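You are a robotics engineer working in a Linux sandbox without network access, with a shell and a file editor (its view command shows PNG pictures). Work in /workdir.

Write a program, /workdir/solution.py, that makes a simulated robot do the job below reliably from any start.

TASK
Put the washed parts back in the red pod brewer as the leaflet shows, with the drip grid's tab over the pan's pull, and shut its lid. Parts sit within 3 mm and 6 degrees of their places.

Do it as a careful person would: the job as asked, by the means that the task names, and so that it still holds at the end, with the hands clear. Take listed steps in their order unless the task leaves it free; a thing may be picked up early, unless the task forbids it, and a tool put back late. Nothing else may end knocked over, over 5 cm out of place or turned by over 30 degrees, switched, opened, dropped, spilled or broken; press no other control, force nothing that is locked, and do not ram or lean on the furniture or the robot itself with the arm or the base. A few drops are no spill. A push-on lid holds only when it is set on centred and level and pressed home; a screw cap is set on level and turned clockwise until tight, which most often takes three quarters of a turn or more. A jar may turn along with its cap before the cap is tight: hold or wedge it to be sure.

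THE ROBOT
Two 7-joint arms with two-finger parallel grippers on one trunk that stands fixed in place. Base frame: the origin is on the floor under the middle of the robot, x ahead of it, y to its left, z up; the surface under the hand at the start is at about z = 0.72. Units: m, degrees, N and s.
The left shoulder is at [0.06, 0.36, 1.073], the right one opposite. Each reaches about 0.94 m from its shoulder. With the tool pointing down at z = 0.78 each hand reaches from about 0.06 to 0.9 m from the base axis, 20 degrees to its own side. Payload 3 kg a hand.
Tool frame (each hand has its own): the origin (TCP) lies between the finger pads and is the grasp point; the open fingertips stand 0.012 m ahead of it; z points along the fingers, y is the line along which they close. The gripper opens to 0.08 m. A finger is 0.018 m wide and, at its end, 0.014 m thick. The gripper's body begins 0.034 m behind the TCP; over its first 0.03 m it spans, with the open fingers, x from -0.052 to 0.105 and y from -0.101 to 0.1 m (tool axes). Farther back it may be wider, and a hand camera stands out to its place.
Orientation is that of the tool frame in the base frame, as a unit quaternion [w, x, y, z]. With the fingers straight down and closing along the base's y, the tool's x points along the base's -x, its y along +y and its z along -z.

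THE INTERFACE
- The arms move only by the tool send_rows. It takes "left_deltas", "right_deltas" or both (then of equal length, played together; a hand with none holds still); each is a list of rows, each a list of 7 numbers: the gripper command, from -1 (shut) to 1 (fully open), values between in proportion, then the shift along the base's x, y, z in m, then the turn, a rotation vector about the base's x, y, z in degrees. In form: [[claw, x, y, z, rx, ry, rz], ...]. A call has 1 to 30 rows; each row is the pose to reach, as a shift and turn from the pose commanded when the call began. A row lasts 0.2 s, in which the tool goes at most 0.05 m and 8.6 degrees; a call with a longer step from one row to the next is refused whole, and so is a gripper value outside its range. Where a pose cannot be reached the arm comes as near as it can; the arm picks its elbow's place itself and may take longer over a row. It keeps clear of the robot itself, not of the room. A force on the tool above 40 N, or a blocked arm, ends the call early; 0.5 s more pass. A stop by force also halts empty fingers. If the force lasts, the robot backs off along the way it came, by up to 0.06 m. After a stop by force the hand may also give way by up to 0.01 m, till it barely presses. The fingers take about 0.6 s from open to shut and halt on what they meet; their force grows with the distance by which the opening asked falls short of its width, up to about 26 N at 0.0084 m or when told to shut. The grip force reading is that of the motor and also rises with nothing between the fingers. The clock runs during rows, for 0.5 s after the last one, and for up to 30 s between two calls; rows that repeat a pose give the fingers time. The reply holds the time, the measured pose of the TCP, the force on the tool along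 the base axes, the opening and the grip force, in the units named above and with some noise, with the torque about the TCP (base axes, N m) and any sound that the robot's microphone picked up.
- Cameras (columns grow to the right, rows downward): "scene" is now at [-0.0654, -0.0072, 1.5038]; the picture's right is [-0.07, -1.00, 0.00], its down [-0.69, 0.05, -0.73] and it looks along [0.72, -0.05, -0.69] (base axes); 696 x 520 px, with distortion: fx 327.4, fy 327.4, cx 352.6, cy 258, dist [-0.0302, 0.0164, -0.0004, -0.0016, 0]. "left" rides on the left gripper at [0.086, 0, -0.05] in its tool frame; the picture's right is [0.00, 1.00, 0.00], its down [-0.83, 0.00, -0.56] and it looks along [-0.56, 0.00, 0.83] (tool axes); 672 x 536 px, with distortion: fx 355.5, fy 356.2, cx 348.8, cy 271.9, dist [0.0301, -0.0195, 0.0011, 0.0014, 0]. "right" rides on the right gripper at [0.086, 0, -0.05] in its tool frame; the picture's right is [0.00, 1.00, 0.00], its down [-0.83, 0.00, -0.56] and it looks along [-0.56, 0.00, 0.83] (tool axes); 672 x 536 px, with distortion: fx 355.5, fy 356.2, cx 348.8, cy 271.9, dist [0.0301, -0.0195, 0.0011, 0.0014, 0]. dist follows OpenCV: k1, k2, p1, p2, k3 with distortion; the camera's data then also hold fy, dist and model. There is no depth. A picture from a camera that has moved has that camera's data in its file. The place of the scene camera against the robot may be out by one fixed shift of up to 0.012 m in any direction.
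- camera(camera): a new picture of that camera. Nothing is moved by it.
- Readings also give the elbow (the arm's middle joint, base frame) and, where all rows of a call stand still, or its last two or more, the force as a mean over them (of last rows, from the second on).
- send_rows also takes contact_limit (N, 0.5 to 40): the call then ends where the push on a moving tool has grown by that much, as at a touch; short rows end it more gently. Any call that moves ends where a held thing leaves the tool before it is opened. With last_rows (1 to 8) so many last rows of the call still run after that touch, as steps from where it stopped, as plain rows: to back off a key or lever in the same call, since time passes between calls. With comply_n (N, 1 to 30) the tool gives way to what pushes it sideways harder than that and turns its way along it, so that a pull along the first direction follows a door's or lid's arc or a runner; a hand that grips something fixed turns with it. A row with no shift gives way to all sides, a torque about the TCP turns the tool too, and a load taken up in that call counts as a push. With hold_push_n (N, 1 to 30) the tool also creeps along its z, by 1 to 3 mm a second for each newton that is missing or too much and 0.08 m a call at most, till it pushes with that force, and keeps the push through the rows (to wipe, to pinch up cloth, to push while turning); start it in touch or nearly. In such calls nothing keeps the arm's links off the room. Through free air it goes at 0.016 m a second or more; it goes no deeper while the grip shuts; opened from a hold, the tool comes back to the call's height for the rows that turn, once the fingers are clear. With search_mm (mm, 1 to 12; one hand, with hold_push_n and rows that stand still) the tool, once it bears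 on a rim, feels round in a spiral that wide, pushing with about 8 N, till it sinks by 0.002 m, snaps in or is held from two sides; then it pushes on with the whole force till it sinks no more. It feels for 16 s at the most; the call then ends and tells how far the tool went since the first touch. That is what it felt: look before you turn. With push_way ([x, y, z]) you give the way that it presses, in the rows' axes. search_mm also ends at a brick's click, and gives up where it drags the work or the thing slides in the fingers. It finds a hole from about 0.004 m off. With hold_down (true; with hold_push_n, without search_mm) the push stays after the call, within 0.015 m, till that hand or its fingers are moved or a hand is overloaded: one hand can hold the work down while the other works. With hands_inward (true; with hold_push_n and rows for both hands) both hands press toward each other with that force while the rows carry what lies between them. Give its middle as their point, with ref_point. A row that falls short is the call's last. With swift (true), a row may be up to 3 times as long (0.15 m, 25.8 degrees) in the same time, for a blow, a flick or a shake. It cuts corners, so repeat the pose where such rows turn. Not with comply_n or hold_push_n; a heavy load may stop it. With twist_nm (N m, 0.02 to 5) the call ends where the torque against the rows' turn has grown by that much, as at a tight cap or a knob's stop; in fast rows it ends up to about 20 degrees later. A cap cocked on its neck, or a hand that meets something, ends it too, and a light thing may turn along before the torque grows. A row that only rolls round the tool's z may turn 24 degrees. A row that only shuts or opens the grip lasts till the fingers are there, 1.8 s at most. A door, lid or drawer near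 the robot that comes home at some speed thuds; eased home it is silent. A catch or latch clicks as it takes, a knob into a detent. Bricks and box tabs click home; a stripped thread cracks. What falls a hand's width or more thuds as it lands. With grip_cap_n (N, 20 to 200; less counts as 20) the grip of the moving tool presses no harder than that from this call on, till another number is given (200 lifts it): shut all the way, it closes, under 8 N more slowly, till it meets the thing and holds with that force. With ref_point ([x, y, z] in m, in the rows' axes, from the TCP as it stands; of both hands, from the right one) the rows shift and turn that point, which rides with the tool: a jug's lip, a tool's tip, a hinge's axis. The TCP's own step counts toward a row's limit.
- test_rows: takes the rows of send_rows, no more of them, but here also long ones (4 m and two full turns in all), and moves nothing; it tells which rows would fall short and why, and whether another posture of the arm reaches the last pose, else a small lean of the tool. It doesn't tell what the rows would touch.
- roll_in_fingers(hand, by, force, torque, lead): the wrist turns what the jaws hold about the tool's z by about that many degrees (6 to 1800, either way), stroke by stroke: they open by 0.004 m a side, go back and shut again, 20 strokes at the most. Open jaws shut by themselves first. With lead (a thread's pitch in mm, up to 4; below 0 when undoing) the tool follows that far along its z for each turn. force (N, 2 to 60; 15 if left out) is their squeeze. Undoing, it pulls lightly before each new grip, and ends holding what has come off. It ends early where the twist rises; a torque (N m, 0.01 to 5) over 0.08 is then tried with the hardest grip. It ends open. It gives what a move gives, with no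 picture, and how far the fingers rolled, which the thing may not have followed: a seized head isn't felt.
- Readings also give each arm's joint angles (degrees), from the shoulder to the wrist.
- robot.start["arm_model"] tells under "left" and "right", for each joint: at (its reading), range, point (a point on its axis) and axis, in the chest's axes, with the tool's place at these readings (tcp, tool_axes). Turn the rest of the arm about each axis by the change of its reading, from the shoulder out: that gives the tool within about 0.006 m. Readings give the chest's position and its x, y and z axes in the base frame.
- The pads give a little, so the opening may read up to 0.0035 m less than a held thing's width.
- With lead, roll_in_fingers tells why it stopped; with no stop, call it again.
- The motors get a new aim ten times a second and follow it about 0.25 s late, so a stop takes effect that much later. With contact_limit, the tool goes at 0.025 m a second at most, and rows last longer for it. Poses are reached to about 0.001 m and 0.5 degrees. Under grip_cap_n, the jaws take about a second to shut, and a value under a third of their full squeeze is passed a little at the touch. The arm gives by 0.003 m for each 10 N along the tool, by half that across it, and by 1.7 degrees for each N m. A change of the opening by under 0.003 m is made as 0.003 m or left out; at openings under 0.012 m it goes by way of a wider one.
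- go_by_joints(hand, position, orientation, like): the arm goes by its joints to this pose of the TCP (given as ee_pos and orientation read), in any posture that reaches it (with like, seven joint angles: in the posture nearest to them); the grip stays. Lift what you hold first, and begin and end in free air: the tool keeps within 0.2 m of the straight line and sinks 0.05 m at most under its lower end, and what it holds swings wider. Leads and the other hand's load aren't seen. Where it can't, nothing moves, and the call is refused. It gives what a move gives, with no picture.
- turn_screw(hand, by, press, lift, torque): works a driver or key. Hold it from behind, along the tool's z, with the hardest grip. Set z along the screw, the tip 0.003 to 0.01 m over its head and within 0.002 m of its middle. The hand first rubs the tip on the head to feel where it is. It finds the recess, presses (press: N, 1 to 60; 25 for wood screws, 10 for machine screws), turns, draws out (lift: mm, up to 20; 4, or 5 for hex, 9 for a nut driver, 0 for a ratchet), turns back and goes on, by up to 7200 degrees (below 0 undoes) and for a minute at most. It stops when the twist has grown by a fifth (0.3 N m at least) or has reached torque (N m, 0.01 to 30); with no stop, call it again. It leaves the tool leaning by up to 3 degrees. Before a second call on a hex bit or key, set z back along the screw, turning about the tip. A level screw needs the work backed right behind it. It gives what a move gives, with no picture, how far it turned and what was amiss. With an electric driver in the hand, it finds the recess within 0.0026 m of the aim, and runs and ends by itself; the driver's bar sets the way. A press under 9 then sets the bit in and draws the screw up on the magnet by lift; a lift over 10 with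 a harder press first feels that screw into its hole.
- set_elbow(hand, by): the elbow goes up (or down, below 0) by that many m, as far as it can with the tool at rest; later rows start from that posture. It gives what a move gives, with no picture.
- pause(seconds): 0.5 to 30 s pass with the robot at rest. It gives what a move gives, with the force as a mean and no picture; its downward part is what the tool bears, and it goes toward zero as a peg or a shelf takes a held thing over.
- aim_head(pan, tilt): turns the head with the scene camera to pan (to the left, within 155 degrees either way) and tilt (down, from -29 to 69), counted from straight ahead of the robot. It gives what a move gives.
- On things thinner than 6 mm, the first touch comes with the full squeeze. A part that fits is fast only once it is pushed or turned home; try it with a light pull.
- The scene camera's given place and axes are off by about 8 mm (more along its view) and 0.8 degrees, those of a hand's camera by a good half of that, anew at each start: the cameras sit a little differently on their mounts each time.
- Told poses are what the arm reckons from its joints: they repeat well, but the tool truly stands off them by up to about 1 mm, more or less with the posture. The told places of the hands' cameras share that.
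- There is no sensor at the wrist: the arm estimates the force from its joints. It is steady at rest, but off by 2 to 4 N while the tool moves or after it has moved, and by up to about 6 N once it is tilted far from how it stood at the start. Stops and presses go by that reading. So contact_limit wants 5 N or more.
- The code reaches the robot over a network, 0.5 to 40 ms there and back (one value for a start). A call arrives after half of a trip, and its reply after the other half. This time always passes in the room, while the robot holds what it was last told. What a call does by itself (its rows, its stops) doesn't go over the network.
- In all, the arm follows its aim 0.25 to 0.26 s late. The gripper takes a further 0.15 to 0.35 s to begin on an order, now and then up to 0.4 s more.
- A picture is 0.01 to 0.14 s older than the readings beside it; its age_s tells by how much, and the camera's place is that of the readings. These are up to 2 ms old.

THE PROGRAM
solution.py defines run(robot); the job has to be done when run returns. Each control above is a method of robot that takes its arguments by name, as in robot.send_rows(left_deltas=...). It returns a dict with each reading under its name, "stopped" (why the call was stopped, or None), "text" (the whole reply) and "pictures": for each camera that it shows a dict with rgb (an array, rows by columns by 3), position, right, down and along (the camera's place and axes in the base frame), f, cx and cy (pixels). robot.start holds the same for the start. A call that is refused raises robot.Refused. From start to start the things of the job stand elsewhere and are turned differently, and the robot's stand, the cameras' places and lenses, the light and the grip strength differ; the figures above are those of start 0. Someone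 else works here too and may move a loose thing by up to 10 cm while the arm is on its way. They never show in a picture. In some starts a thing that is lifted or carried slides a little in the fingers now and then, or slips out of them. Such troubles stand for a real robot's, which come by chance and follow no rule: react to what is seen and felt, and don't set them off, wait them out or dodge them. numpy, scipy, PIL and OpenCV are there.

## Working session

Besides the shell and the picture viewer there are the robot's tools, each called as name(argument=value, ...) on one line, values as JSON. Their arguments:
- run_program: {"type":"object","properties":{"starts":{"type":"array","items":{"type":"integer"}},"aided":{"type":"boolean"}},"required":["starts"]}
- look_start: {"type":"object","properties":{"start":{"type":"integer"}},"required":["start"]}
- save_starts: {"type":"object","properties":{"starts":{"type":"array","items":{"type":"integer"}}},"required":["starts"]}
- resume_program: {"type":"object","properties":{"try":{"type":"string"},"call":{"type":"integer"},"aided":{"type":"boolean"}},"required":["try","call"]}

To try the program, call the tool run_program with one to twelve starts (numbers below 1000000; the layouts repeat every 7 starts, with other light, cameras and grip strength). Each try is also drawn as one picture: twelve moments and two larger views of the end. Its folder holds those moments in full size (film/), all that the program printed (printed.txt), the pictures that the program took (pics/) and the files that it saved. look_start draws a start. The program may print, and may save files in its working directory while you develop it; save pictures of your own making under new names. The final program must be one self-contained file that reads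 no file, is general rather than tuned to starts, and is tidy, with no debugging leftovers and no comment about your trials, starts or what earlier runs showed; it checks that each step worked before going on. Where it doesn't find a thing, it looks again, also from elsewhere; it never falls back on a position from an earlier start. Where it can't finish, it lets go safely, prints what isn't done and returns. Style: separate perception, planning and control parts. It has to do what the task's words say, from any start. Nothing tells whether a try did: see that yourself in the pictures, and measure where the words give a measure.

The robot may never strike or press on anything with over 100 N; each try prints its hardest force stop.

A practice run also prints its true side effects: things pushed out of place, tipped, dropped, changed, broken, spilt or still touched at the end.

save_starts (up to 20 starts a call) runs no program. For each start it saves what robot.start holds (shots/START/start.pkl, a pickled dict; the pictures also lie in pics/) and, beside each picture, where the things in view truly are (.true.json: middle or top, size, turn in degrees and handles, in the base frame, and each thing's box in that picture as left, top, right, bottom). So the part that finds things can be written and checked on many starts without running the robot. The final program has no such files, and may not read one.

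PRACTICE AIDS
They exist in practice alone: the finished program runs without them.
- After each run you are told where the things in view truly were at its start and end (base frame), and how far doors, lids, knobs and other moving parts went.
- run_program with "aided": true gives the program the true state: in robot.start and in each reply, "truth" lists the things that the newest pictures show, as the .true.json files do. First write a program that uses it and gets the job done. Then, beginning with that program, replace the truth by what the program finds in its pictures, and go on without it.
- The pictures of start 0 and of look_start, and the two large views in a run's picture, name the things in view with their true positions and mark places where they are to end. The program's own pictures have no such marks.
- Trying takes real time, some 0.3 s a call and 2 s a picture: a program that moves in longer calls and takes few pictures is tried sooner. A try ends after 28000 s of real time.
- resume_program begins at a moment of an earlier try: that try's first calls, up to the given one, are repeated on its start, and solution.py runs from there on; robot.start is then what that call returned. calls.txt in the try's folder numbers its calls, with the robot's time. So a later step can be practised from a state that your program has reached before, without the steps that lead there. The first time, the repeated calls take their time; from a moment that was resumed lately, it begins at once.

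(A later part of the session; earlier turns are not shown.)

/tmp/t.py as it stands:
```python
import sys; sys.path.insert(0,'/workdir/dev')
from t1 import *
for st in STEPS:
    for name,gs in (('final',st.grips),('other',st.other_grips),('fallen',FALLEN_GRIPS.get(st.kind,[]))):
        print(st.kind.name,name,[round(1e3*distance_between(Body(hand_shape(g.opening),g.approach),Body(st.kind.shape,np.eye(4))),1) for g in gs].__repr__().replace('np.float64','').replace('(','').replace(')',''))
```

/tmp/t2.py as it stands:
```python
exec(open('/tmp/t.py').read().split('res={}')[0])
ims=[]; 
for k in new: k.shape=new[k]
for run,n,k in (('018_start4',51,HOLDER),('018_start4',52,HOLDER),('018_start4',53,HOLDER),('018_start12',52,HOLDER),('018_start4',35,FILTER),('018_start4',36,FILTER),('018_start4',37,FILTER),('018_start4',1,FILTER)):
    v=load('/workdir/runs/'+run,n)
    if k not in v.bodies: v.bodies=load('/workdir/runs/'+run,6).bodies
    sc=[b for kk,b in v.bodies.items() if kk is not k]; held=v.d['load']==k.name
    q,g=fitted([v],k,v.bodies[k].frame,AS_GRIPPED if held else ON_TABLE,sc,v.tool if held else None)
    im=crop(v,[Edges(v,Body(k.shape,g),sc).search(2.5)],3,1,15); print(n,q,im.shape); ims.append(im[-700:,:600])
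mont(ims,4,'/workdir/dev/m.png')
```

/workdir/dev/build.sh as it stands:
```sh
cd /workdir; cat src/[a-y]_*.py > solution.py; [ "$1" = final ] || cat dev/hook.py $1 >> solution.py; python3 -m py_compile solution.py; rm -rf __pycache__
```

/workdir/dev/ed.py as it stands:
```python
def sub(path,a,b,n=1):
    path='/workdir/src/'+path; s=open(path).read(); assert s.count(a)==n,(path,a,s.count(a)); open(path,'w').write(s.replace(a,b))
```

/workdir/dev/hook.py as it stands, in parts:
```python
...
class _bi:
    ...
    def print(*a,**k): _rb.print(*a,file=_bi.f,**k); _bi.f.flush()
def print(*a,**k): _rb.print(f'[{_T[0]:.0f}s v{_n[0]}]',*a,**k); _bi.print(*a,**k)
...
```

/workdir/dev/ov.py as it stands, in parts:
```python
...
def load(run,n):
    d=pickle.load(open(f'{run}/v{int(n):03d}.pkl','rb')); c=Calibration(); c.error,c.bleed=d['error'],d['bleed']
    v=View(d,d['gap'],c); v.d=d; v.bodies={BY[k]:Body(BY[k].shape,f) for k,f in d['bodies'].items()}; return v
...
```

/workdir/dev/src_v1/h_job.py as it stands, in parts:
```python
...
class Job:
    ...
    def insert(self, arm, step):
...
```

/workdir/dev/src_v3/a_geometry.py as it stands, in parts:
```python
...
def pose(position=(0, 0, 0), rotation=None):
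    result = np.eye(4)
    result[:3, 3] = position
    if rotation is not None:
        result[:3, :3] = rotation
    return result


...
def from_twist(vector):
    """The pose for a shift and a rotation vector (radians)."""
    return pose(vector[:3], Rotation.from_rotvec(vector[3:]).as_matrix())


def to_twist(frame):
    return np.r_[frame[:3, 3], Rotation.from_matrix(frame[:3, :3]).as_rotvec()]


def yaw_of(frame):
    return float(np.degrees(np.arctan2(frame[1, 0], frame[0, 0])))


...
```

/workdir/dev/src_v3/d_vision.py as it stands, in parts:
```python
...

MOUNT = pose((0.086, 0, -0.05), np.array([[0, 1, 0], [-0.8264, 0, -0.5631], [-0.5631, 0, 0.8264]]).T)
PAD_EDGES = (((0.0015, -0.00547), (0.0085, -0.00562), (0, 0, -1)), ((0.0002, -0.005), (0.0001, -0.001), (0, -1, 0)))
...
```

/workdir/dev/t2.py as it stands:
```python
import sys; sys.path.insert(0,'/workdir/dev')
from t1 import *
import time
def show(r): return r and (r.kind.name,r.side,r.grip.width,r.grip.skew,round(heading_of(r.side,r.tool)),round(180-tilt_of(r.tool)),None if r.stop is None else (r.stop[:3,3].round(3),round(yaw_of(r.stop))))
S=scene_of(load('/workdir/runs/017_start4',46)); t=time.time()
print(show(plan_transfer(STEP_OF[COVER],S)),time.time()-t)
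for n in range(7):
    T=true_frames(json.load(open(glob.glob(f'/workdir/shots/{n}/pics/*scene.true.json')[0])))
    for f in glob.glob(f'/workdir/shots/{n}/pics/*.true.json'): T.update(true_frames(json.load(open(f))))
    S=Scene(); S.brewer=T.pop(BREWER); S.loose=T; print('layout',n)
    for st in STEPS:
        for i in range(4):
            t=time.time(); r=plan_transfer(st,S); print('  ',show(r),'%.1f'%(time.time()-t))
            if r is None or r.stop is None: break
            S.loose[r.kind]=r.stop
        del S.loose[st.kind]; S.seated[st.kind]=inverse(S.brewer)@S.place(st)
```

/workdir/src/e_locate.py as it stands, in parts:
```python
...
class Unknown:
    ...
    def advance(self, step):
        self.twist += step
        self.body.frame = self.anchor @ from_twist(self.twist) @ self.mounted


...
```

```bash
cd /workdir && cat > dev/t16.py <<'EOF'
import sys,glob,pickle,numpy as np
run=sys.argv[1]
for f in sorted(glob.glob(run+'/v*.pkl'))[::int(sys.argv[2]) if len(sys.argv)>2 else 4]:
    d=pickle.load(open(f,'rb'))
    out=[]
    for k,B in d['bodies'].items():
        R=B[:3,:3]; out.append(f"{k.split()[-1]} {np.abs(R@R.T-np.eye(3)).max():.1e}")
    E=d['error'][:3,:3]
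    print(f[-8:-4],*out,f'err {np.abs(E@E.T-np.eye(3)).max():.1e}')
EOF
python3 dev/t16.py runs/026_start48 4
```

```text
v001 err 0.0e+00
v005 brewer 1.1e-16 lid 2.2e-16 err 0.0e+00
v009 brewer 4.4e-16 lid 4.4e-16 tank 3.3e-16 filter 2.2e-16 cover 6.7e-16 err 0.0e+00
v013 brewer 1.8e-15 lid 1.8e-15 tank 3.3e-16 filter 2.2e-16 cover 6.7e-16 grid 2.2e-16 holder 2.2e-16 pan 6.7e-16 err 8.9e-16
v017 brewer 1.8e-15 lid 1.8e-15 pan 5.3e-15 tank 3.3e-16 filter 2.2e-16 cover 6.7e-16 grid 2.2e-16 holder 2.2e-16 err 1.1e-15
v021 brewer 1.8e-15 lid 1.8e-15 pan 8.9e-15 tank 3.3e-16 filter 2.2e-16 cover 6.7e-16 holder 2.2e-16 grid 1.1e-15 err 8.9e-16
v025 brewer 1.8e-15 lid 1.8e-15 pan 8.9e-15 tank 3.3e-16 filter 2.2e-16 cover 6.7e-16 holder 2.2e-16 grid 1.6e-15 err 8.9e-16
v029 brewer 5.3e-15 lid 5.3e-15 pan 1.2e-14 grid 4.7e-14 tank 6.7e-16 filter 2.2e-16 cover 6.7e-16 holder 2.2e-16 err 8.9e-16
v033 brewer 1.4e-13 lid 1.4e-13 pan 1.5e-13 grid 1.9e-13 tank 4.3e-13 filter 2.2e-16 cover 6.7e-16 holder 2.2e-16 err 8.9e-16
v037 brewer 1.3e-12 lid 1.3e-12 pan 1.3e-12 grid 1.3e-12 tank 3.0e-12 cover 6.7e-16 holder 2.2e-16 filter 9.3e-05 err 8.9e-16
v041 brewer 3.5e-11 lid 3.5e-11 pan 3.5e-11 grid 3.5e-11 tank 3.7e-11 filter 1.8e-10 cover 5.6e-16 holder 2.2e-16 err 8.9e-16
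v045 brewer 9.5e-10 lid 9.5e-10 pan 9.5e-10 grid 9.5e-10 tank 9.5e-10 filter 1.1e-09 holder 2.2e-16 cover 6.3e-18 err 8.9e-16
v049 brewer 2.6e-08 lid 2.6e-08 pan 2.6e-08 grid 2.6e-08 tank 2.6e-08 filter 2.6e-08 holder 2.2e-16 cover 3.3e-16 err 8.9e-16
v053 brewer 2.6e-08 lid 2.6e-08 pan 2.6e-08 grid 2.6e-08 tank 2.6e-08 filter 2.6e-08 holder 2.2e-16 cover 9.3e-05 err 8.9e-16
v057 brewer 7.7e-08 lid 7.7e-08 pan 7.7e-08 grid 7.7e-08 tank 7.7e-08 filter 7.7e-08 cover 3.9e-07 err 1.1e-15
v061 brewer 2.1e-06 lid 2.1e-06 pan 2.1e-06 grid 2.1e-06 tank 2.1e-06 filter 2.1e-06 cover 2.4e-06 holder 1.9e-05 err 1.1e-15
v065 brewer 5.6e-05 lid 5.6e-05 pan 5.6e-05 grid 5.6e-05 tank 5.6e-05 filter 5.6e-05 cover 5.6e-05 err 1.1e-15
v069 brewer 1.5e-03 lid 1.5e-03 pan 1.5e-03 grid 1.5e-03 tank 1.5e-03 filter 1.5e-03 cover 1.5e-03 err 1.1e-15
v073 brewer 1.5e-03 lid 1.5e-03 pan 1.5e-03 grid 1.5e-03 tank 1.5e-03 filter 1.5e-03 cover 1.5e-03 holder 2.2e-16 err 1.1e-15
v077 brewer 1.5e-03 lid 1.5e-03 pan 1.5e-03 grid 1.5e-03 tank 1.5e-03 filter 1.5e-03 cover 1.5e-03 holder 2.3e-17 err 1.1e-15
v081 brewer 4.6e-03 lid 4.6e-03 pan 4.6e-03 grid 4.6e-03 tank 4.6e-03 filter 4.6e-03 cover 4.6e-03 holder 9.3e-05 err 1.1e-15
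v085 brewer 1.3e-14 lid 1.3e-14 pan 1.7e-14 grid 5.0e-14 tank 1.8e-12 filter 1.5e-10 cover 3.1e-07 holder 5.7e-02 err 1.1e-15
```

```bash
cd /workdir && cat dev/ed.py && python3 - <<'EOF'
import sys; sys.path.insert(0,'dev')
from ed import sub
sub('a_geometry.py','''def yaw_of(frame):''','''def rigid(frame):
    """The pose without the skew that rounding leaves in long chains of products."""
    return from_twist(to_twist(frame))


def yaw_of(frame):''')
sub('e_locate.py','''self.body.frame = self.anchor @ from_twist(self.twist) @ self.mounted''','''self.body.frame = rigid(self.anchor @ from_twist(self.twist) @ self.mounted)''')
sub('d_vision.py','''MOUNT = pose((0.086, 0, -0.05), np.array([[0, 1, 0], [-0.8264, 0, -0.5631], [-0.5631, 0, 0.8264]]).T)''','''MOUNT = rigid(pose((0.086, 0, -0.05), np.array([[0, 1, 0], [-0.8264, 0, -0.5631], [-0.5631, 0, 0.8264]]).T))''')
EOF
cat src/f_plan.py
```

```text
def sub(path,a,b,n=1):
    path='/workdir/src/'+path; s=open(path).read(); assert s.count(a)==n,(path,a,s.count(a)); open(path,'w').write(s.replace(a,b))
# ======================================================================================
# Planning
# ======================================================================================

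FINGERS_DOWN = turn("y", 180)
OUTWARD = {"left": 1, "right": -1}
YAWS = (0, -20, 20, -45, 45, -70, 70, -90, 90, -115, 115, -135, 135, -160, 160, 180)
SHOULDERS = {"left": np.array([0.06, 0.36, 1.073]), "right": np.array([0.06, -0.36, 1.073])}
WRIST_TURNS = {"left": (-150, 95), "right": (-95, 150)}     # headings, from the arm's own direction
WRIST_REACH = (0.25, 0.713)
UPPER_ARM, FOREARM = 0.327, 0.393


def tool_pose(position, heading, lean):
    """Fingers down and leaning forward by `lean`, with the camera trailing behind `heading`."""
    return flat(*position, heading) @ turn("y", -lean) @ FINGERS_DOWN


def points_down(tool):
    return tilt_of(tool) > 118


def looking_at(target, distance, heading, lean):
    """The tool pose from which its camera has `target` in the middle of the picture."""
    camera = tool_pose((0, 0, 0), heading, lean) @ MOUNT
    return pose(target - distance * camera[:3, 2], camera[:3, :3]) @ inverse(MOUNT)


def bearing(side, tool):
    offset = tool[:3, 3] - SHOULDERS[side]
    return np.degrees(np.arctan2(offset[1], offset[0]))


def heading_of(side, tool):
    """The tool's heading, counted so that the wrist never has to pass its stop."""
    middle = bearing(side, tool) + np.mean(WRIST_TURNS[side])
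    return middle + wrap(np.degrees(np.arctan2(-tool[0, 1], tool[1, 1])) - middle)


def wrist_of(side, tool):
    axis, flange = tool[:3, 2], apply(tool, (0, 0, -0.207))
    toward = SHOULDERS[side] - flange
    return flange + 0.088 * unit(toward - dot(toward, axis) * axis)


def toward_elbow(side, wrist, offset=0.0):
    """The direction from the wrist to the raised elbow, or `offset` degrees above that."""
    back = SHOULDERS[side] - wrist
    stretch, level = np.linalg.norm(back), unit(np.cross(UP, back))
    cosine = np.clip((FOREARM ** 2 + stretch ** 2 - UPPER_ARM ** 2) / (2 * FOREARM * stretch), -1, 1)
    angle = np.arccos(cosine) + np.radians(offset)
    return np.cos(angle) * unit(back) + np.sin(angle) * unit(np.cross(back, level))


def wrist_angles(side, tool):
    """The roll of the forearm, the bend of the wrist and the turn of the hand, with the elbow up."""
    forearm, axis = -toward_elbow(side, wrist_of(side, tool), 12), tool[:3, 2]
    level, hinge = unit(np.cross(UP, forearm)), unit(np.cross(forearm, axis))
    return np.degrees([np.arccos(np.clip(level @ hinge, -1, 1)), np.arccos(np.clip(forearm @ axis, -1, 1)),
                       np.arctan2(np.cross(tool[:3, 1], hinge) @ axis, tool[:3, 1] @ hinge) * OUTWARD[side]])


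def forearm_of(side, tool):
    """Centres and radii of balls that fill the wrist and the forearm; a straight wrist may roll aside."""
    wrist = wrist_of(side, tool)
    along = toward_elbow(side, wrist)
    inward = np.cross(tool[:3, 2], along) * -OUTWARD[side]
    slack = 0.004 / max(np.linalg.norm(inward), 0.13)
    layout = np.array([(0, 0, 0.07), (0, 0.08, 0.065), (0.09, 0.07, 0.06), (0.18, 0.03, 0.07), (0.28, 0, 0.08)])
    return wrist + layout[:, :2] @ np.array([along, unit(inward)]), layout[:, 2] + slack


def reachable(side, tool):
    stretch = np.linalg.norm(wrist_of(side, tool) - SHOULDERS[side])
    low, high = WRIST_TURNS[side]
    roll, bend, twist = wrist_angles(side, tool)
    return (WRIST_REACH[0] < stretch < WRIST_REACH[1] and low < heading_of(side, tool) - bearing(side, tool) < high
            and (bend < 27 or roll < 100) and (bend < 40 or not 110 < twist < 160))


def between(side, start, end, shares):
    """Tool poses on the straight way, with the wrist turning the way round that it can."""
    first, last = heading_of(side, start), heading_of(side, end)
    leaning = (turn("z", -first) @ start)[:3, :3]
    change = Rotation.from_matrix((turn("z", -last) @ end)[:3, :3] @ leaning.T).as_rotvec()
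    return [flat(*(start[:3, 3] + s * (end[:3, 3] - start[:3, 3])), first + s * (last - first))
            @ from_twist(np.r_[0, 0, 0, s * change]) @ pose(rotation=leaning) for s in shares]


def span(side, start, end):
    """The distance and the angle that the tool covers on the straight way."""
    turned = heading_of(side, end) - heading_of(side, start)
    return gap_between(start, end)[0], abs(turned) + gap_between(turn("z", turned) @ start, end)[1]


def hand_shape(gap):
    shape = Shape(0.007)
    for sign in (1, -1):
        for width, inner, outer, z in ((0.009, 0, 0.014, (-0.008, 0.012)), (0.010, 0.004, 0.021, (-0.020, -0.008)),
                                       (0.011, 0.010, 0.027, (-0.034, -0.020))):
            shape.box(both(width), (sign * (gap / 2 + inner), sign * (gap / 2 + outer)), z, "robot")
    shape.box(both(0.021), both(0.102), (-0.125, -0.034), "robot")
    shape.box((-0.052, -0.02), both(0.018), (-0.085, -0.045), "robot")
    shape.box((0.02, 0.08), both(0.007), (-0.10, -0.065), "robot")          # camera bracket
    shape.box((0.072, 0.106), both(0.016), (-0.085, -0.050), "robot")       # camera
    shape.box(both(0.035), (0, 0.097), (-0.16, -0.112), "robot")
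    return shape.cylinder(0.047, (-0.31, -0.105), "robot").done()


def nearest(body, other, horizon):
    """How near one body's edges come to another's solids, up to `horizon`."""
    points, radius = apply(inverse(other.frame) @ body.frame, body.shape.balls[0]), body.shape.balls[1]
    reach = (horizon + radius)[:, None]
    close = ((points > other.shape.bounds[0] - reach) & (points < other.shape.bounds[1] + reach)).all(axis=1)
    return np.min(other.shape.distance(points[close]) - radius[close], initial=horizon)


def distance_between(a, b, horizon=0.03):
    return min(nearest(a, b, horizon), nearest(b, a, horizon))


class Space:
    """The room that one hand has, with what it carries (a body in the tool frame), among obstacles."""

    def __init__(self, side, gap, obstacles, table, load=None):
        self.side, self.obstacles, self.table, self.load = side, obstacles, table, load
        self.moving = [Body(hand_shape(gap), np.eye(4))] + ([load] if load else [])

    def room(self, tool):
        """The distance from the obstacles."""
        bodies = [Body(b.shape, tool @ b.frame) for b in self.moving]
        centres, radii = forearm_of(self.side, tool)
        return min([distance_between(b, obstacle) for b in bodies for obstacle in self.obstacles]
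                   + [np.min(obstacle.distance(centres) - radii) for obstacle in self.obstacles], default=0.03)

    def clearance(self, tool):
        """The distance from the obstacles and the table; below zero out of reach."""
        if not reachable(self.side, tool):
            return -1.0
        height = min(Body(b.shape, tool @ b.frame).lowest() + 0.003 for b in self.moving)
        centres, radii = forearm_of(self.side, tool)
        height = min(height, np.min(centres[:, 2] - radii)) - self.table
        return min(height, self.room(tool)) if height > 0 else height

    def way_is_clear(self, start, end, margin):
        distance, angle = span(self.side, start, end)
        shares = np.linspace(0, 1, int(distance / 0.015 + angle / 6) + 2)
        coarse_first = np.concatenate([shares[4::8], shares[::8], shares[2::4], shares[1::2]])
        return all(self.clearance(between(self.side, start, end, [s])[0]) >= margin for s in coarse_first)

    def cost(self, way):
        """The length of a way, with what is carried high counting for more."""
        points = np.array([tool[:3, 3] for tool in way])
        heights = (points[1:, 2] + points[:-1, 2]) / 2 - points[:, 2].min()
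        return np.linalg.norm(np.diff(points, axis=0), axis=1) @ (1 + 5 * heights * bool(self.load)) + 0.03 * len(way)

    def route(self, start, goal, floor=0.0):
        """Waypoints of a short way to `goal` that crosses the table no lower than `floor`, or None."""
        wanted = min(0.018, 0.8 * self.clearance(start), 0.8 * self.clearance(goal))
        heights = np.maximum(np.sort([start[2, 3], goal[2, 3]]), floor)
        options = []
        for height in (heights[0], *(heights[1] + np.array([0, 0.03, 0.06, 0.1, 0.15, 0.21, 0.28, 0.36]))):
            a, b = (shift(z=max(height - end[2, 3], 0)) @ end for end in (start, goal))
            ways = [[a, b]]
            for x, y, share in itertools.product((0, -0.06, -0.12, -0.2), (0, -0.08, 0.08), (0.1, 0.5, 0.9)):
                ways.append([a, shift(x, y) @ between(self.side, a, b, [share])[0], b])
            for top in between(self.side, a, b, (0.25, 0.5, 0.65, 0.8) if self.load else ()):
                ways.append([pose((*top[:2, 3], start[2, 3]), start[:3, :3]), top, b])
            options += [[start, *way, goal] for way in ways]
        known = {}

        def leg_is_clear(a, b, margin):
            key = a.tobytes(), b.tobytes(), margin
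            if key not in known:
                known[key] = np.allclose(a, b) or self.way_is_clear(a, b, margin)
            return known[key]

        options.sort(key=self.cost)
        for margin, way in itertools.product(np.maximum(wanted * np.array([1, 0.6, 0.25]), 0.001), options):
            if all(leg_is_clear(a, b, margin) for a, b in zip(way, way[1:])):
                return [b for a, b in zip(way, way[1:]) if not np.allclose(a, b)]
        return None


class Grip:
    """A way to hold a part: the tool's pose in the part's frame, and the width between the pads.

    A thin wall may be approached askew; it then swings into line as the pads close.
    """

    def __init__(self, tool, width, spare, skew=0):
        self.tool, self.width, self.skew = tool, width, skew
        swung = turn("z", skew) @ tool if points_down(tool) else tool @ turn("z", skew)
        self.approach = pose(tool[:3, 3], swung[:3, :3])
        self.opening = min(width + spare + 0.028 * np.tan(np.radians(abs(skew))), 0.08)


def backed(tool, distance):
    return tool @ shift(z=-distance)


def fan(point, headings, leans, width, spare=0.016, skews=(0,), short=0.0):
    """Grips that aim at one point of a part and stop `short` of it, the preferred ones first."""
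    return [Grip(backed(tool_pose(point, heading, lean), short), width, spare, skew)
            for skew in skews for lean in leans for heading in headings]


class Step:
    """One step of the leaflet.

    The part belongs at `place` in the frame of `parent`. It goes there along `way`, offsets from
    its place, some with a pitch: it is carried to the first and lined up at the second. From
    `snug` above its place it may need a push, on the point `top` with the fingers `apart`. It is
    put in with one of `grips`; `other_grips` only serve to move it to where one of those can be
    had. The hand's own camera sees a held part that is `thin` edge-on, so the other hand's
    camera measures it.
    """

    def __init__(self, kind, side, parent, place, way, grips, other_grips, snug=0.0, top=None, apart=0.0, thin=False):
        self.kind, self.side, self.parent, self.place = kind, side, parent, shift(*place)
        self.way = [shift(*offset[:3]) @ turn("y", sum(offset[3:])) for offset in way]
        self.grips, self.other_grips = grips, other_grips
        self.snug, self.top, self.apart, self.thin = snug, top, apart, thin

    def is_home(self, scene, frame, height):
        """Whether a part at `frame` is in its place, or no more than `height` above it."""
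        error = to_twist(inverse(scene.place(self)) @ frame)
        turned = np.degrees(np.linalg.norm(error[3:] if self.kind.period else error[3:5]))
        return np.linalg.norm(error[:2]) < 0.003 and error[2] < height and turned < 3


ANY_LEAN = (0, 15, -15, 30, -30, 37, 45, -45)
ANY_SKEW = (0, 20, -20, 36, -36, 48, -48)
STEPS = [
    Step(PAN, "left", BREWER, (-0.0538, 0, 0.012),
         [(-0.04, 0, 0.027), (-0.04, 0, 0.015), (-0.04, 0, 0.0005), (0.001, 0, 0.0003)],
         fan((-0.069, 0, 0.0175), [0], (18, 12, 24), 0.031),
         fan((-0.072, 0, 0.0175), (0, 180), ANY_LEAN, 0.031)
         + fan((0, 0.046, 0.022), (0, 180), ANY_LEAN, 0.003, 0.02, ANY_SKEW[:3])
         + fan((0, -0.046, 0.022), (0, 180), ANY_LEAN, 0.003, 0.02, ANY_SKEW[:3]), thin=True),
    Step(GRID, "left", PAN, (0, 0, 0.0198),
         [(-0.018, 0, 0.022, 3.5), (-0.004, 0, 0.014, 3.5), (-0.004, 0, 0.0048, 3.5), (0.0013, 0, 0.0048, 3.5),
          (0.0007, 0, -0.0005)],
         fan((-0.048, 0, 0.021), [0], (28, 25), 0.032),
         fan((-0.048, 0, 0.0185), (90, -90), ANY_LEAN, 0.005, skews=ANY_SKEW)
         + fan((-0.048, 0, 0.0205), (0, 180), ANY_LEAN, 0.032), thin=True),
    Step(TANK, "right", BREWER, (0.040, -0.0936, 0.012), [(0, 0, 0.03), (0, 0, 0.018), (0, 0, -0.001)],
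         fan((-0.0504, 0, 0.146), [90], (15, 20, 12), 0.003, 0.024),
         fan((0, 0, 0.146), [0], ANY_LEAN[:5], 0.054) + fan((-0.0504, 0, 0.146), (90, -90), ANY_LEAN[:5], 0.003, 0.024)),
    Step(FILTER, "right", TANK, (0, 0, 0.004), [(0, 0, 0.178), (0, 0, 0.166), (0, 0, 0.06), (0, 0, 0.003)],
         fan((0, 0, 0.139), [90], (15, 12, 18), 0.020),
         fan((0, 0, 0.139), [90], ANY_LEAN, 0.020), 0.007, (0, 0, 0.1461)),
    Step(COVER, "right", TANK, (0, 0, 0.1522), [(0, 0, 0.024), (0, 0, 0.012), (0, 0, -0.001)],
         fan((0, 0, 0.0285), [90], (18, 24, 30), 0.047),
         fan((0, 0, 0.0285), [90], ANY_LEAN, 0.047) + fan((0, 0, 0.0285), [0], ANY_LEAN, 0.011, skews=ANY_SKEW),
         0.004, (0, 0, 0.027)),
    Step(HOLDER, "left", BREWER, (-0.0351, 0, 0.1482), [(0, 0, 0.069), (0, 0, 0.057), (0, 0, 0.008)],
         fan((0, 0, 0.060), [0], (15, 20), 0.051),
         fan((0, 0, 0.055), [0], ANY_LEAN, 0.051), 0.012, (0, 0, 0.0641), 0.036),
]
STEP_OF = {step.kind: step for step in STEPS}
STAND_OFF = 0.055
HOVER = 0.03
RAIL = Grip(tool_pose((-0.083, -0.0512, 0.028), 0, 27), 0.0044, 0.018)

# Grips on a fallen part: slanting ones to stand it up, squarer ones to lay it elsewhere first.
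SQUARE = (90, -90, 68, -68, 112, -112)
FALLEN_GRIPS = {
    TANK: fan((-0.0504, 0, 0.1537), (90, -90), [35], 0.003, 0.024, short=-0.007)
    + fan((-0.035, 0, 0.146), [0], (45, 35), 0.054)
    + fan((-0.04, 0, 0.08), [0], SQUARE[::2], 0.054) + fan((-0.04, 0, 0.08), [180], SQUARE[1::2], 0.054),
    FILTER: fan((0, 0, 0.133), [0], (50, 42, 60), 0.020, short=0.009)
    + fan((0, 0, 0.075), [0], SQUARE, 0.010, short=0.004)
    + fan((0, 0, 0.085), [0], SQUARE[:2], 0.010, skews=ANY_SKEW[3:], short=0.003),
    HOLDER: fan((0, 0, 0.053), [0], (40, 45, 35), 0.051, 0.024)
    + fan((0, 0, 0.036), [0], SQUARE, 0.051, 0.024) + fan((0, 0, 0.014), [0], (-145, -138), 0.051, 0.024)
    + [Grip(tool_pose((-0.024, 0, 0.032), 0, 90) @ turn("z", spin), 0.064, 0.016) for spin in (90, -90)],
}


def moving_grips(step, frame):
    return FALLEN_GRIPS[step.kind] if is_fallen(frame) else step.other_grips


def equivalents(kind, frame):
    """The frames that describe the same part in the same place."""
    return [frame @ turn("z", a) for a in np.arange(0, 360, kind.period or 15)]


def room_for(side, grip, tool, obstacles, table):
    """The clearance of the open hand on its way to a grip at `tool`."""
    space = Space(side, grip.opening, obstacles, table)
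    room = np.inf
    for distance in (0, STAND_OFF, STAND_OFF / 2):
        room = min(room, space.clearance(backed(tool, distance)) if room > 0 else room)
    return room


def feasible_grips(side, kind, frame, grips, obstacles, table):
    """The grips that the hand has room for, as (grip, part frame), the best ones first."""
    options = []
    for (rank, grip), same in itertools.product(enumerate(grips), equivalents(kind, frame)):
        tool = same @ grip.approach
        room = room_for(side, grip, tool, obstacles, table) if points_down(tool) else 0
        if grip.skew and room > 0:
            room = min(room, *(distance_between(Body(kind.shape, tool @ inverse(grip.tool)), b) for b in obstacles))
        if room > 0.004:
            awkward = abs(heading_of(side, tool) - yaw_of(grips[0].tool @ FINGERS_DOWN) / 2) + 5 * abs(grip.skew)
            options.append((min(room, 0.012) - 0.002 * rank / len(grips) - 2e-5 * awkward, grip, same))
    return [option[1:] for option in sorted(options, key=lambda option: -option[0])]


def free_spots(step, scene, depths):
    """Places beside the brewer, at these x, to set a part down; the roomiest first."""
    spots = np.array([(x, scene.brewer[1, 3] + OUTWARD[step.side] * y, scene.table + 0.01)
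                      for x in depths for y in (0.26, 0.22, 0.30, 0.34, 0.38, 0.18)])
    room = np.min([b.distance(spots) for b in scene.bodies(step.kind)], axis=0)
    return [spots[i] - 0.01 * UP for i in np.argsort(-np.minimum(room, 0.14), kind="stable")]


def can_leave(side, grip, kind, frame, obstacles, table):
    return (points_down(frame @ grip.tool) and room_for(side, grip, frame @ grip.tool, obstacles, table) > 0.004
            and min(distance_between(Body(kind.shape, frame), b) for b in obstacles) > 0.02)


def setting_down(step, side, grip, scene):
    """An upright pose at which `grip` can leave the part for a grip that puts it in, or None."""
    obstacles, depths = scene.bodies(step.kind), max(scene.brewer[0, 3], 0.68) + np.array([0, -0.04, 0.04, 0.08])
    for spot, yaw in itertools.product(free_spots(step, scene, depths)[:6], YAWS):
        frame = flat(*spot, yaw)
        if (can_leave(side, grip, step.kind, frame, obstacles, scene.table)
                and feasible_grips(step.side, step.kind, frame, step.grips[:1], obstacles, scene.table)):
            return frame
    return None


class Transfer:
    """A hand's grip on a part at `frame`, and where it sets the part down (None: in its place)."""

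    def __init__(self, kind, side, grip, frame, stop=None):
        self.kind, self.side, self.grip, self.frame, self.stop = kind, side, grip, frame, stop
        self.tool = frame @ grip.approach


def ways_to_take(step, scene, grips):
    """The hands and grips, as (side, grip, part frame), with which a loose part can be taken."""
    frame, obstacles = scene.loose[step.kind], scene.bodies(step.kind)
    for side in sorted(OUTWARD, key=lambda name: name != step.side):
        for grip, same in feasible_grips(side, step.kind, frame, grips, obstacles, scene.table)[:12]:
            yield side, grip, same


def plan_standing(step, scene):
    """Stands a part where the grip that puts it in can be had."""
    grips = [grip for grip in moving_grips(step, scene.loose[step.kind]) if points_down(grip.tool)]
    for side, grip, same in ways_to_take(step, scene, grips):
        stop = setting_down(step, side, grip, scene)
        space = Space(side, grip.width, scene.bodies(step.kind), scene.table, Body(step.kind.shape, inverse(grip.tool)))
        if stop is not None and space.route(shift(z=0.02) @ same @ grip.approach, shift(z=HOVER) @ stop @ grip.tool):
            return Transfer(step.kind, side, grip, same, stop)
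    return None


def plan_laying(step, scene):
    """Lays a fallen part down in such a way that it can be stood up."""
    kind, obstacles = step.kind, scene.bodies(step.kind)
    ways = list(ways_to_take(step, scene, FALLEN_GRIPS[kind]))
    for spot, rest, yaw in itertools.product(free_spots(step, scene, (0.63, 0.66))[:3], filter(is_fallen, kind.rests), YAWS):
        lying = flat(*spot, yaw) @ rest
        stops = (Transfer(kind, side, grip, same, stop) for side, grip, same in ways for stop in (lying, lying @ turn("z", 180))
                 if can_leave(side, grip, kind, stop, obstacles, scene.table))
        transfer = next(stops, None)
        if transfer and plan_standing(step, scene.moving(kind, lying)):
            return transfer
    return None


def plan_setting_aside(step, scene):
    return plan_standing(step, scene) or (plan_laying(step, scene) if is_fallen(scene.loose[step.kind]) else None)


def plan_clearing(scene, step, grip, frames):
    """Sets aside a loose part that the hand would meet with the step's part at any of `frames`."""
    tools = [backed(frame @ grip.approach, distance) for frame in frames for distance in (0, STAND_OFF / 2, STAND_OFF)]
    for other in STEPS:
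        if other is not step and other.kind in scene.loose:
            obstacle = Body(other.kind.shape, scene.loose[other.kind])
            space = Space(step.side, grip.opening, [obstacle], scene.table, Body(step.kind.shape, inverse(grip.tool)))
            if min(space.room(tool) for tool in tools) < 0.004:
                return plan_setting_aside(other, scene)
    return None


def plan_access(step, scene):
    """Sets a part aside for a better grip, or else whatever keeps the hand from it."""
    aside = plan_setting_aside(step, scene)
    if aside:
        return aside
    frame = scene.loose[step.kind]
    options = feasible_grips(step.side, step.kind, frame, step.grips + moving_grips(step, frame),
                             scene.bodies(*scene.loose), scene.table)
    return next(filter(None, (plan_clearing(scene, step, grip, [same]) for grip, same in options)), None)


def plan_ahead(step, scene):
    """Fetches a later part that the hand could not get at once the step's part is in."""
    later = scene.after(step)
    for other in STEPS:
        if other.kind in later.loose and not any(
                feasible_grips(other.side, other.kind, later.loose[other.kind], [grip], later.bodies(*later.loose), later.table)
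                for grip in other.grips + moving_grips(other, later.loose[other.kind])):
            return plan_access(other, scene)
    return None


def plan_transfer(step, scene, variant=0):
    """The next move for a step: to clear its way, to put its part in, or to get a better grip on it.

    Each `variant` takes the next best grip for putting the part in.
    """
    clearing = plan_clearing(scene, step, step.grips[0], [scene.place(step) @ offset for offset in step.way])
    clearing = clearing or plan_ahead(step, scene)
    if clearing:
        return clearing
    kind = step.kind
    options = feasible_grips(step.side, kind, scene.loose[kind], step.grips, scene.bodies(kind), scene.table)
    return Transfer(kind, step.side, *options[variant % len(options)]) if options else plan_access(step, scene)


def is_within_reach(scene, brewer, spare):
    """Whether the hands could do every step with the brewer at this pose, or `spare` farther off."""
    scene = copy.copy(scene)
    scene.brewer = shift(x=spare) @ brewer
    for step in STEPS:
        tools = [scene.place(step) @ offset @ step.grips[0].tool for offset in step.way]
        if not all(reachable(step.side, tool) for tool in (*tools, backed(tools[-1], STAND_OFF))):
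            return False
        scene = scene.after(step)
    return reachable("left", lid_tool(scene, LID_OPEN))


def plan_drawing(scene):
    """Where to draw a brewer that stands out of reach, by less than 5 cm and 30 degrees; None if it stays."""
    if is_within_reach(scene, scene.brewer, 0.005):
        return None
    obstacles, middle = scene.bodies(BREWER, LID), scene.brewer @ pose(BREWER.middle)
    for spare, (distance, yaw), heading in itertools.product(
            (0.015, 0.005, 0), ((0.02, 0), (0.03, -3), (0.04, -6), (0.04, -12), (0.042, -20)), (0, 20, -20)):
        goal = turn("z", heading) @ shift(x=-distance) @ turn("z", -heading) @ middle @ turn("z", yaw) @ pose(-BREWER.middle)
        if (is_within_reach(scene, goal, spare)
                and all(distance_between(Body(BREWER.shape, goal), b) > 0.008 for b in obstacles)
                and all(room_for("right", RAIL, frame @ RAIL.tool, obstacles, scene.table) > 0.004
                        for frame in (scene.brewer, goal))):
            return goal
    return None


def vantage(side, scene, point, distance, heading, lean):
    """A pose for looking at a point of the brewer, brought round toward the robot as far as the reach demands."""
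    options = [looking_at(apply(scene.brewer, point), distance, (yaw_of(scene.brewer) + heading) * (1 - s), lean + 25 * s)
               for s in np.linspace(0, 1, 11)]
    return next((tool for tool in options if reachable(side, tool)), options[-1])


def side_view(scene):
    """The right hand's pose for watching the pan and the grid go in."""
    return vantage("right", scene, (-0.075, 0, 0.04), 0.39, 82, 20)


def lid_view(scene, heading):
    """The left hand's pose for seeing the lid at any angle, with the brewer under it."""
    return vantage("left", scene, (-0.02, 0, 0.2), 0.30, heading, 25)


def lid_tool(scene, angle):
    """The tool pose that holds the lid's handle by its sides, with the lid open by `angle`."""
    handle = apply(HINGE @ turn("y", angle), HANDLE)
    return scene.brewer @ tool_pose(handle, 0, np.interp(angle, (0, LID_OPEN), (15, 30)))


def lid_angle(scene, tool):
    """How far the lid is open, with its handle in the hand at `tool`."""
    x, _, z = (inverse(scene.brewer @ HINGE) @ tool)[:3, 3]
    return max(float(np.degrees(np.arctan2(z, -x))), 0.0)
```

```bash
cd /workdir && cp -r src dev/src_v4 && bash dev/build.sh && time python3 dev/t2.py 2>&1 | tail -12
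```

```text
   ('drip grid', 'left', 0.032, 0, 0, 28, None) 0.6
   ('water tank', 'right', 0.003, 0, 98, 15, None) 0.7
   ('water filter', 'right', 0.02, 0, 44, 15, None) 1.2
   ('tank cover', 'right', 0.047, 0, -26, 18, None) 0.4
   ('pod holder', 'left', 0.051, 0, -18, 15, None) 0.5
layout 6
   ('drip pan', 'left', 0.031, 0, 5, 18, None) 0.6
   ('drip grid', 'left', 0.032, 0, -4, 28, None) 0.6
   ('water tank', 'right', 0.003, 0, 97, 15, None) 0.7
   ('water filter', 'right', 0.02, 0, 40, 15, None) 1.2
   ('tank cover', 'right', 0.047, 0, -10, 30, None) 0.3
   ('pod holder', 'left', 0.051, 0, -45, 15, None) 0.5
real	0m43.491s
user	0m42.961s
sys	0m0.123s
```

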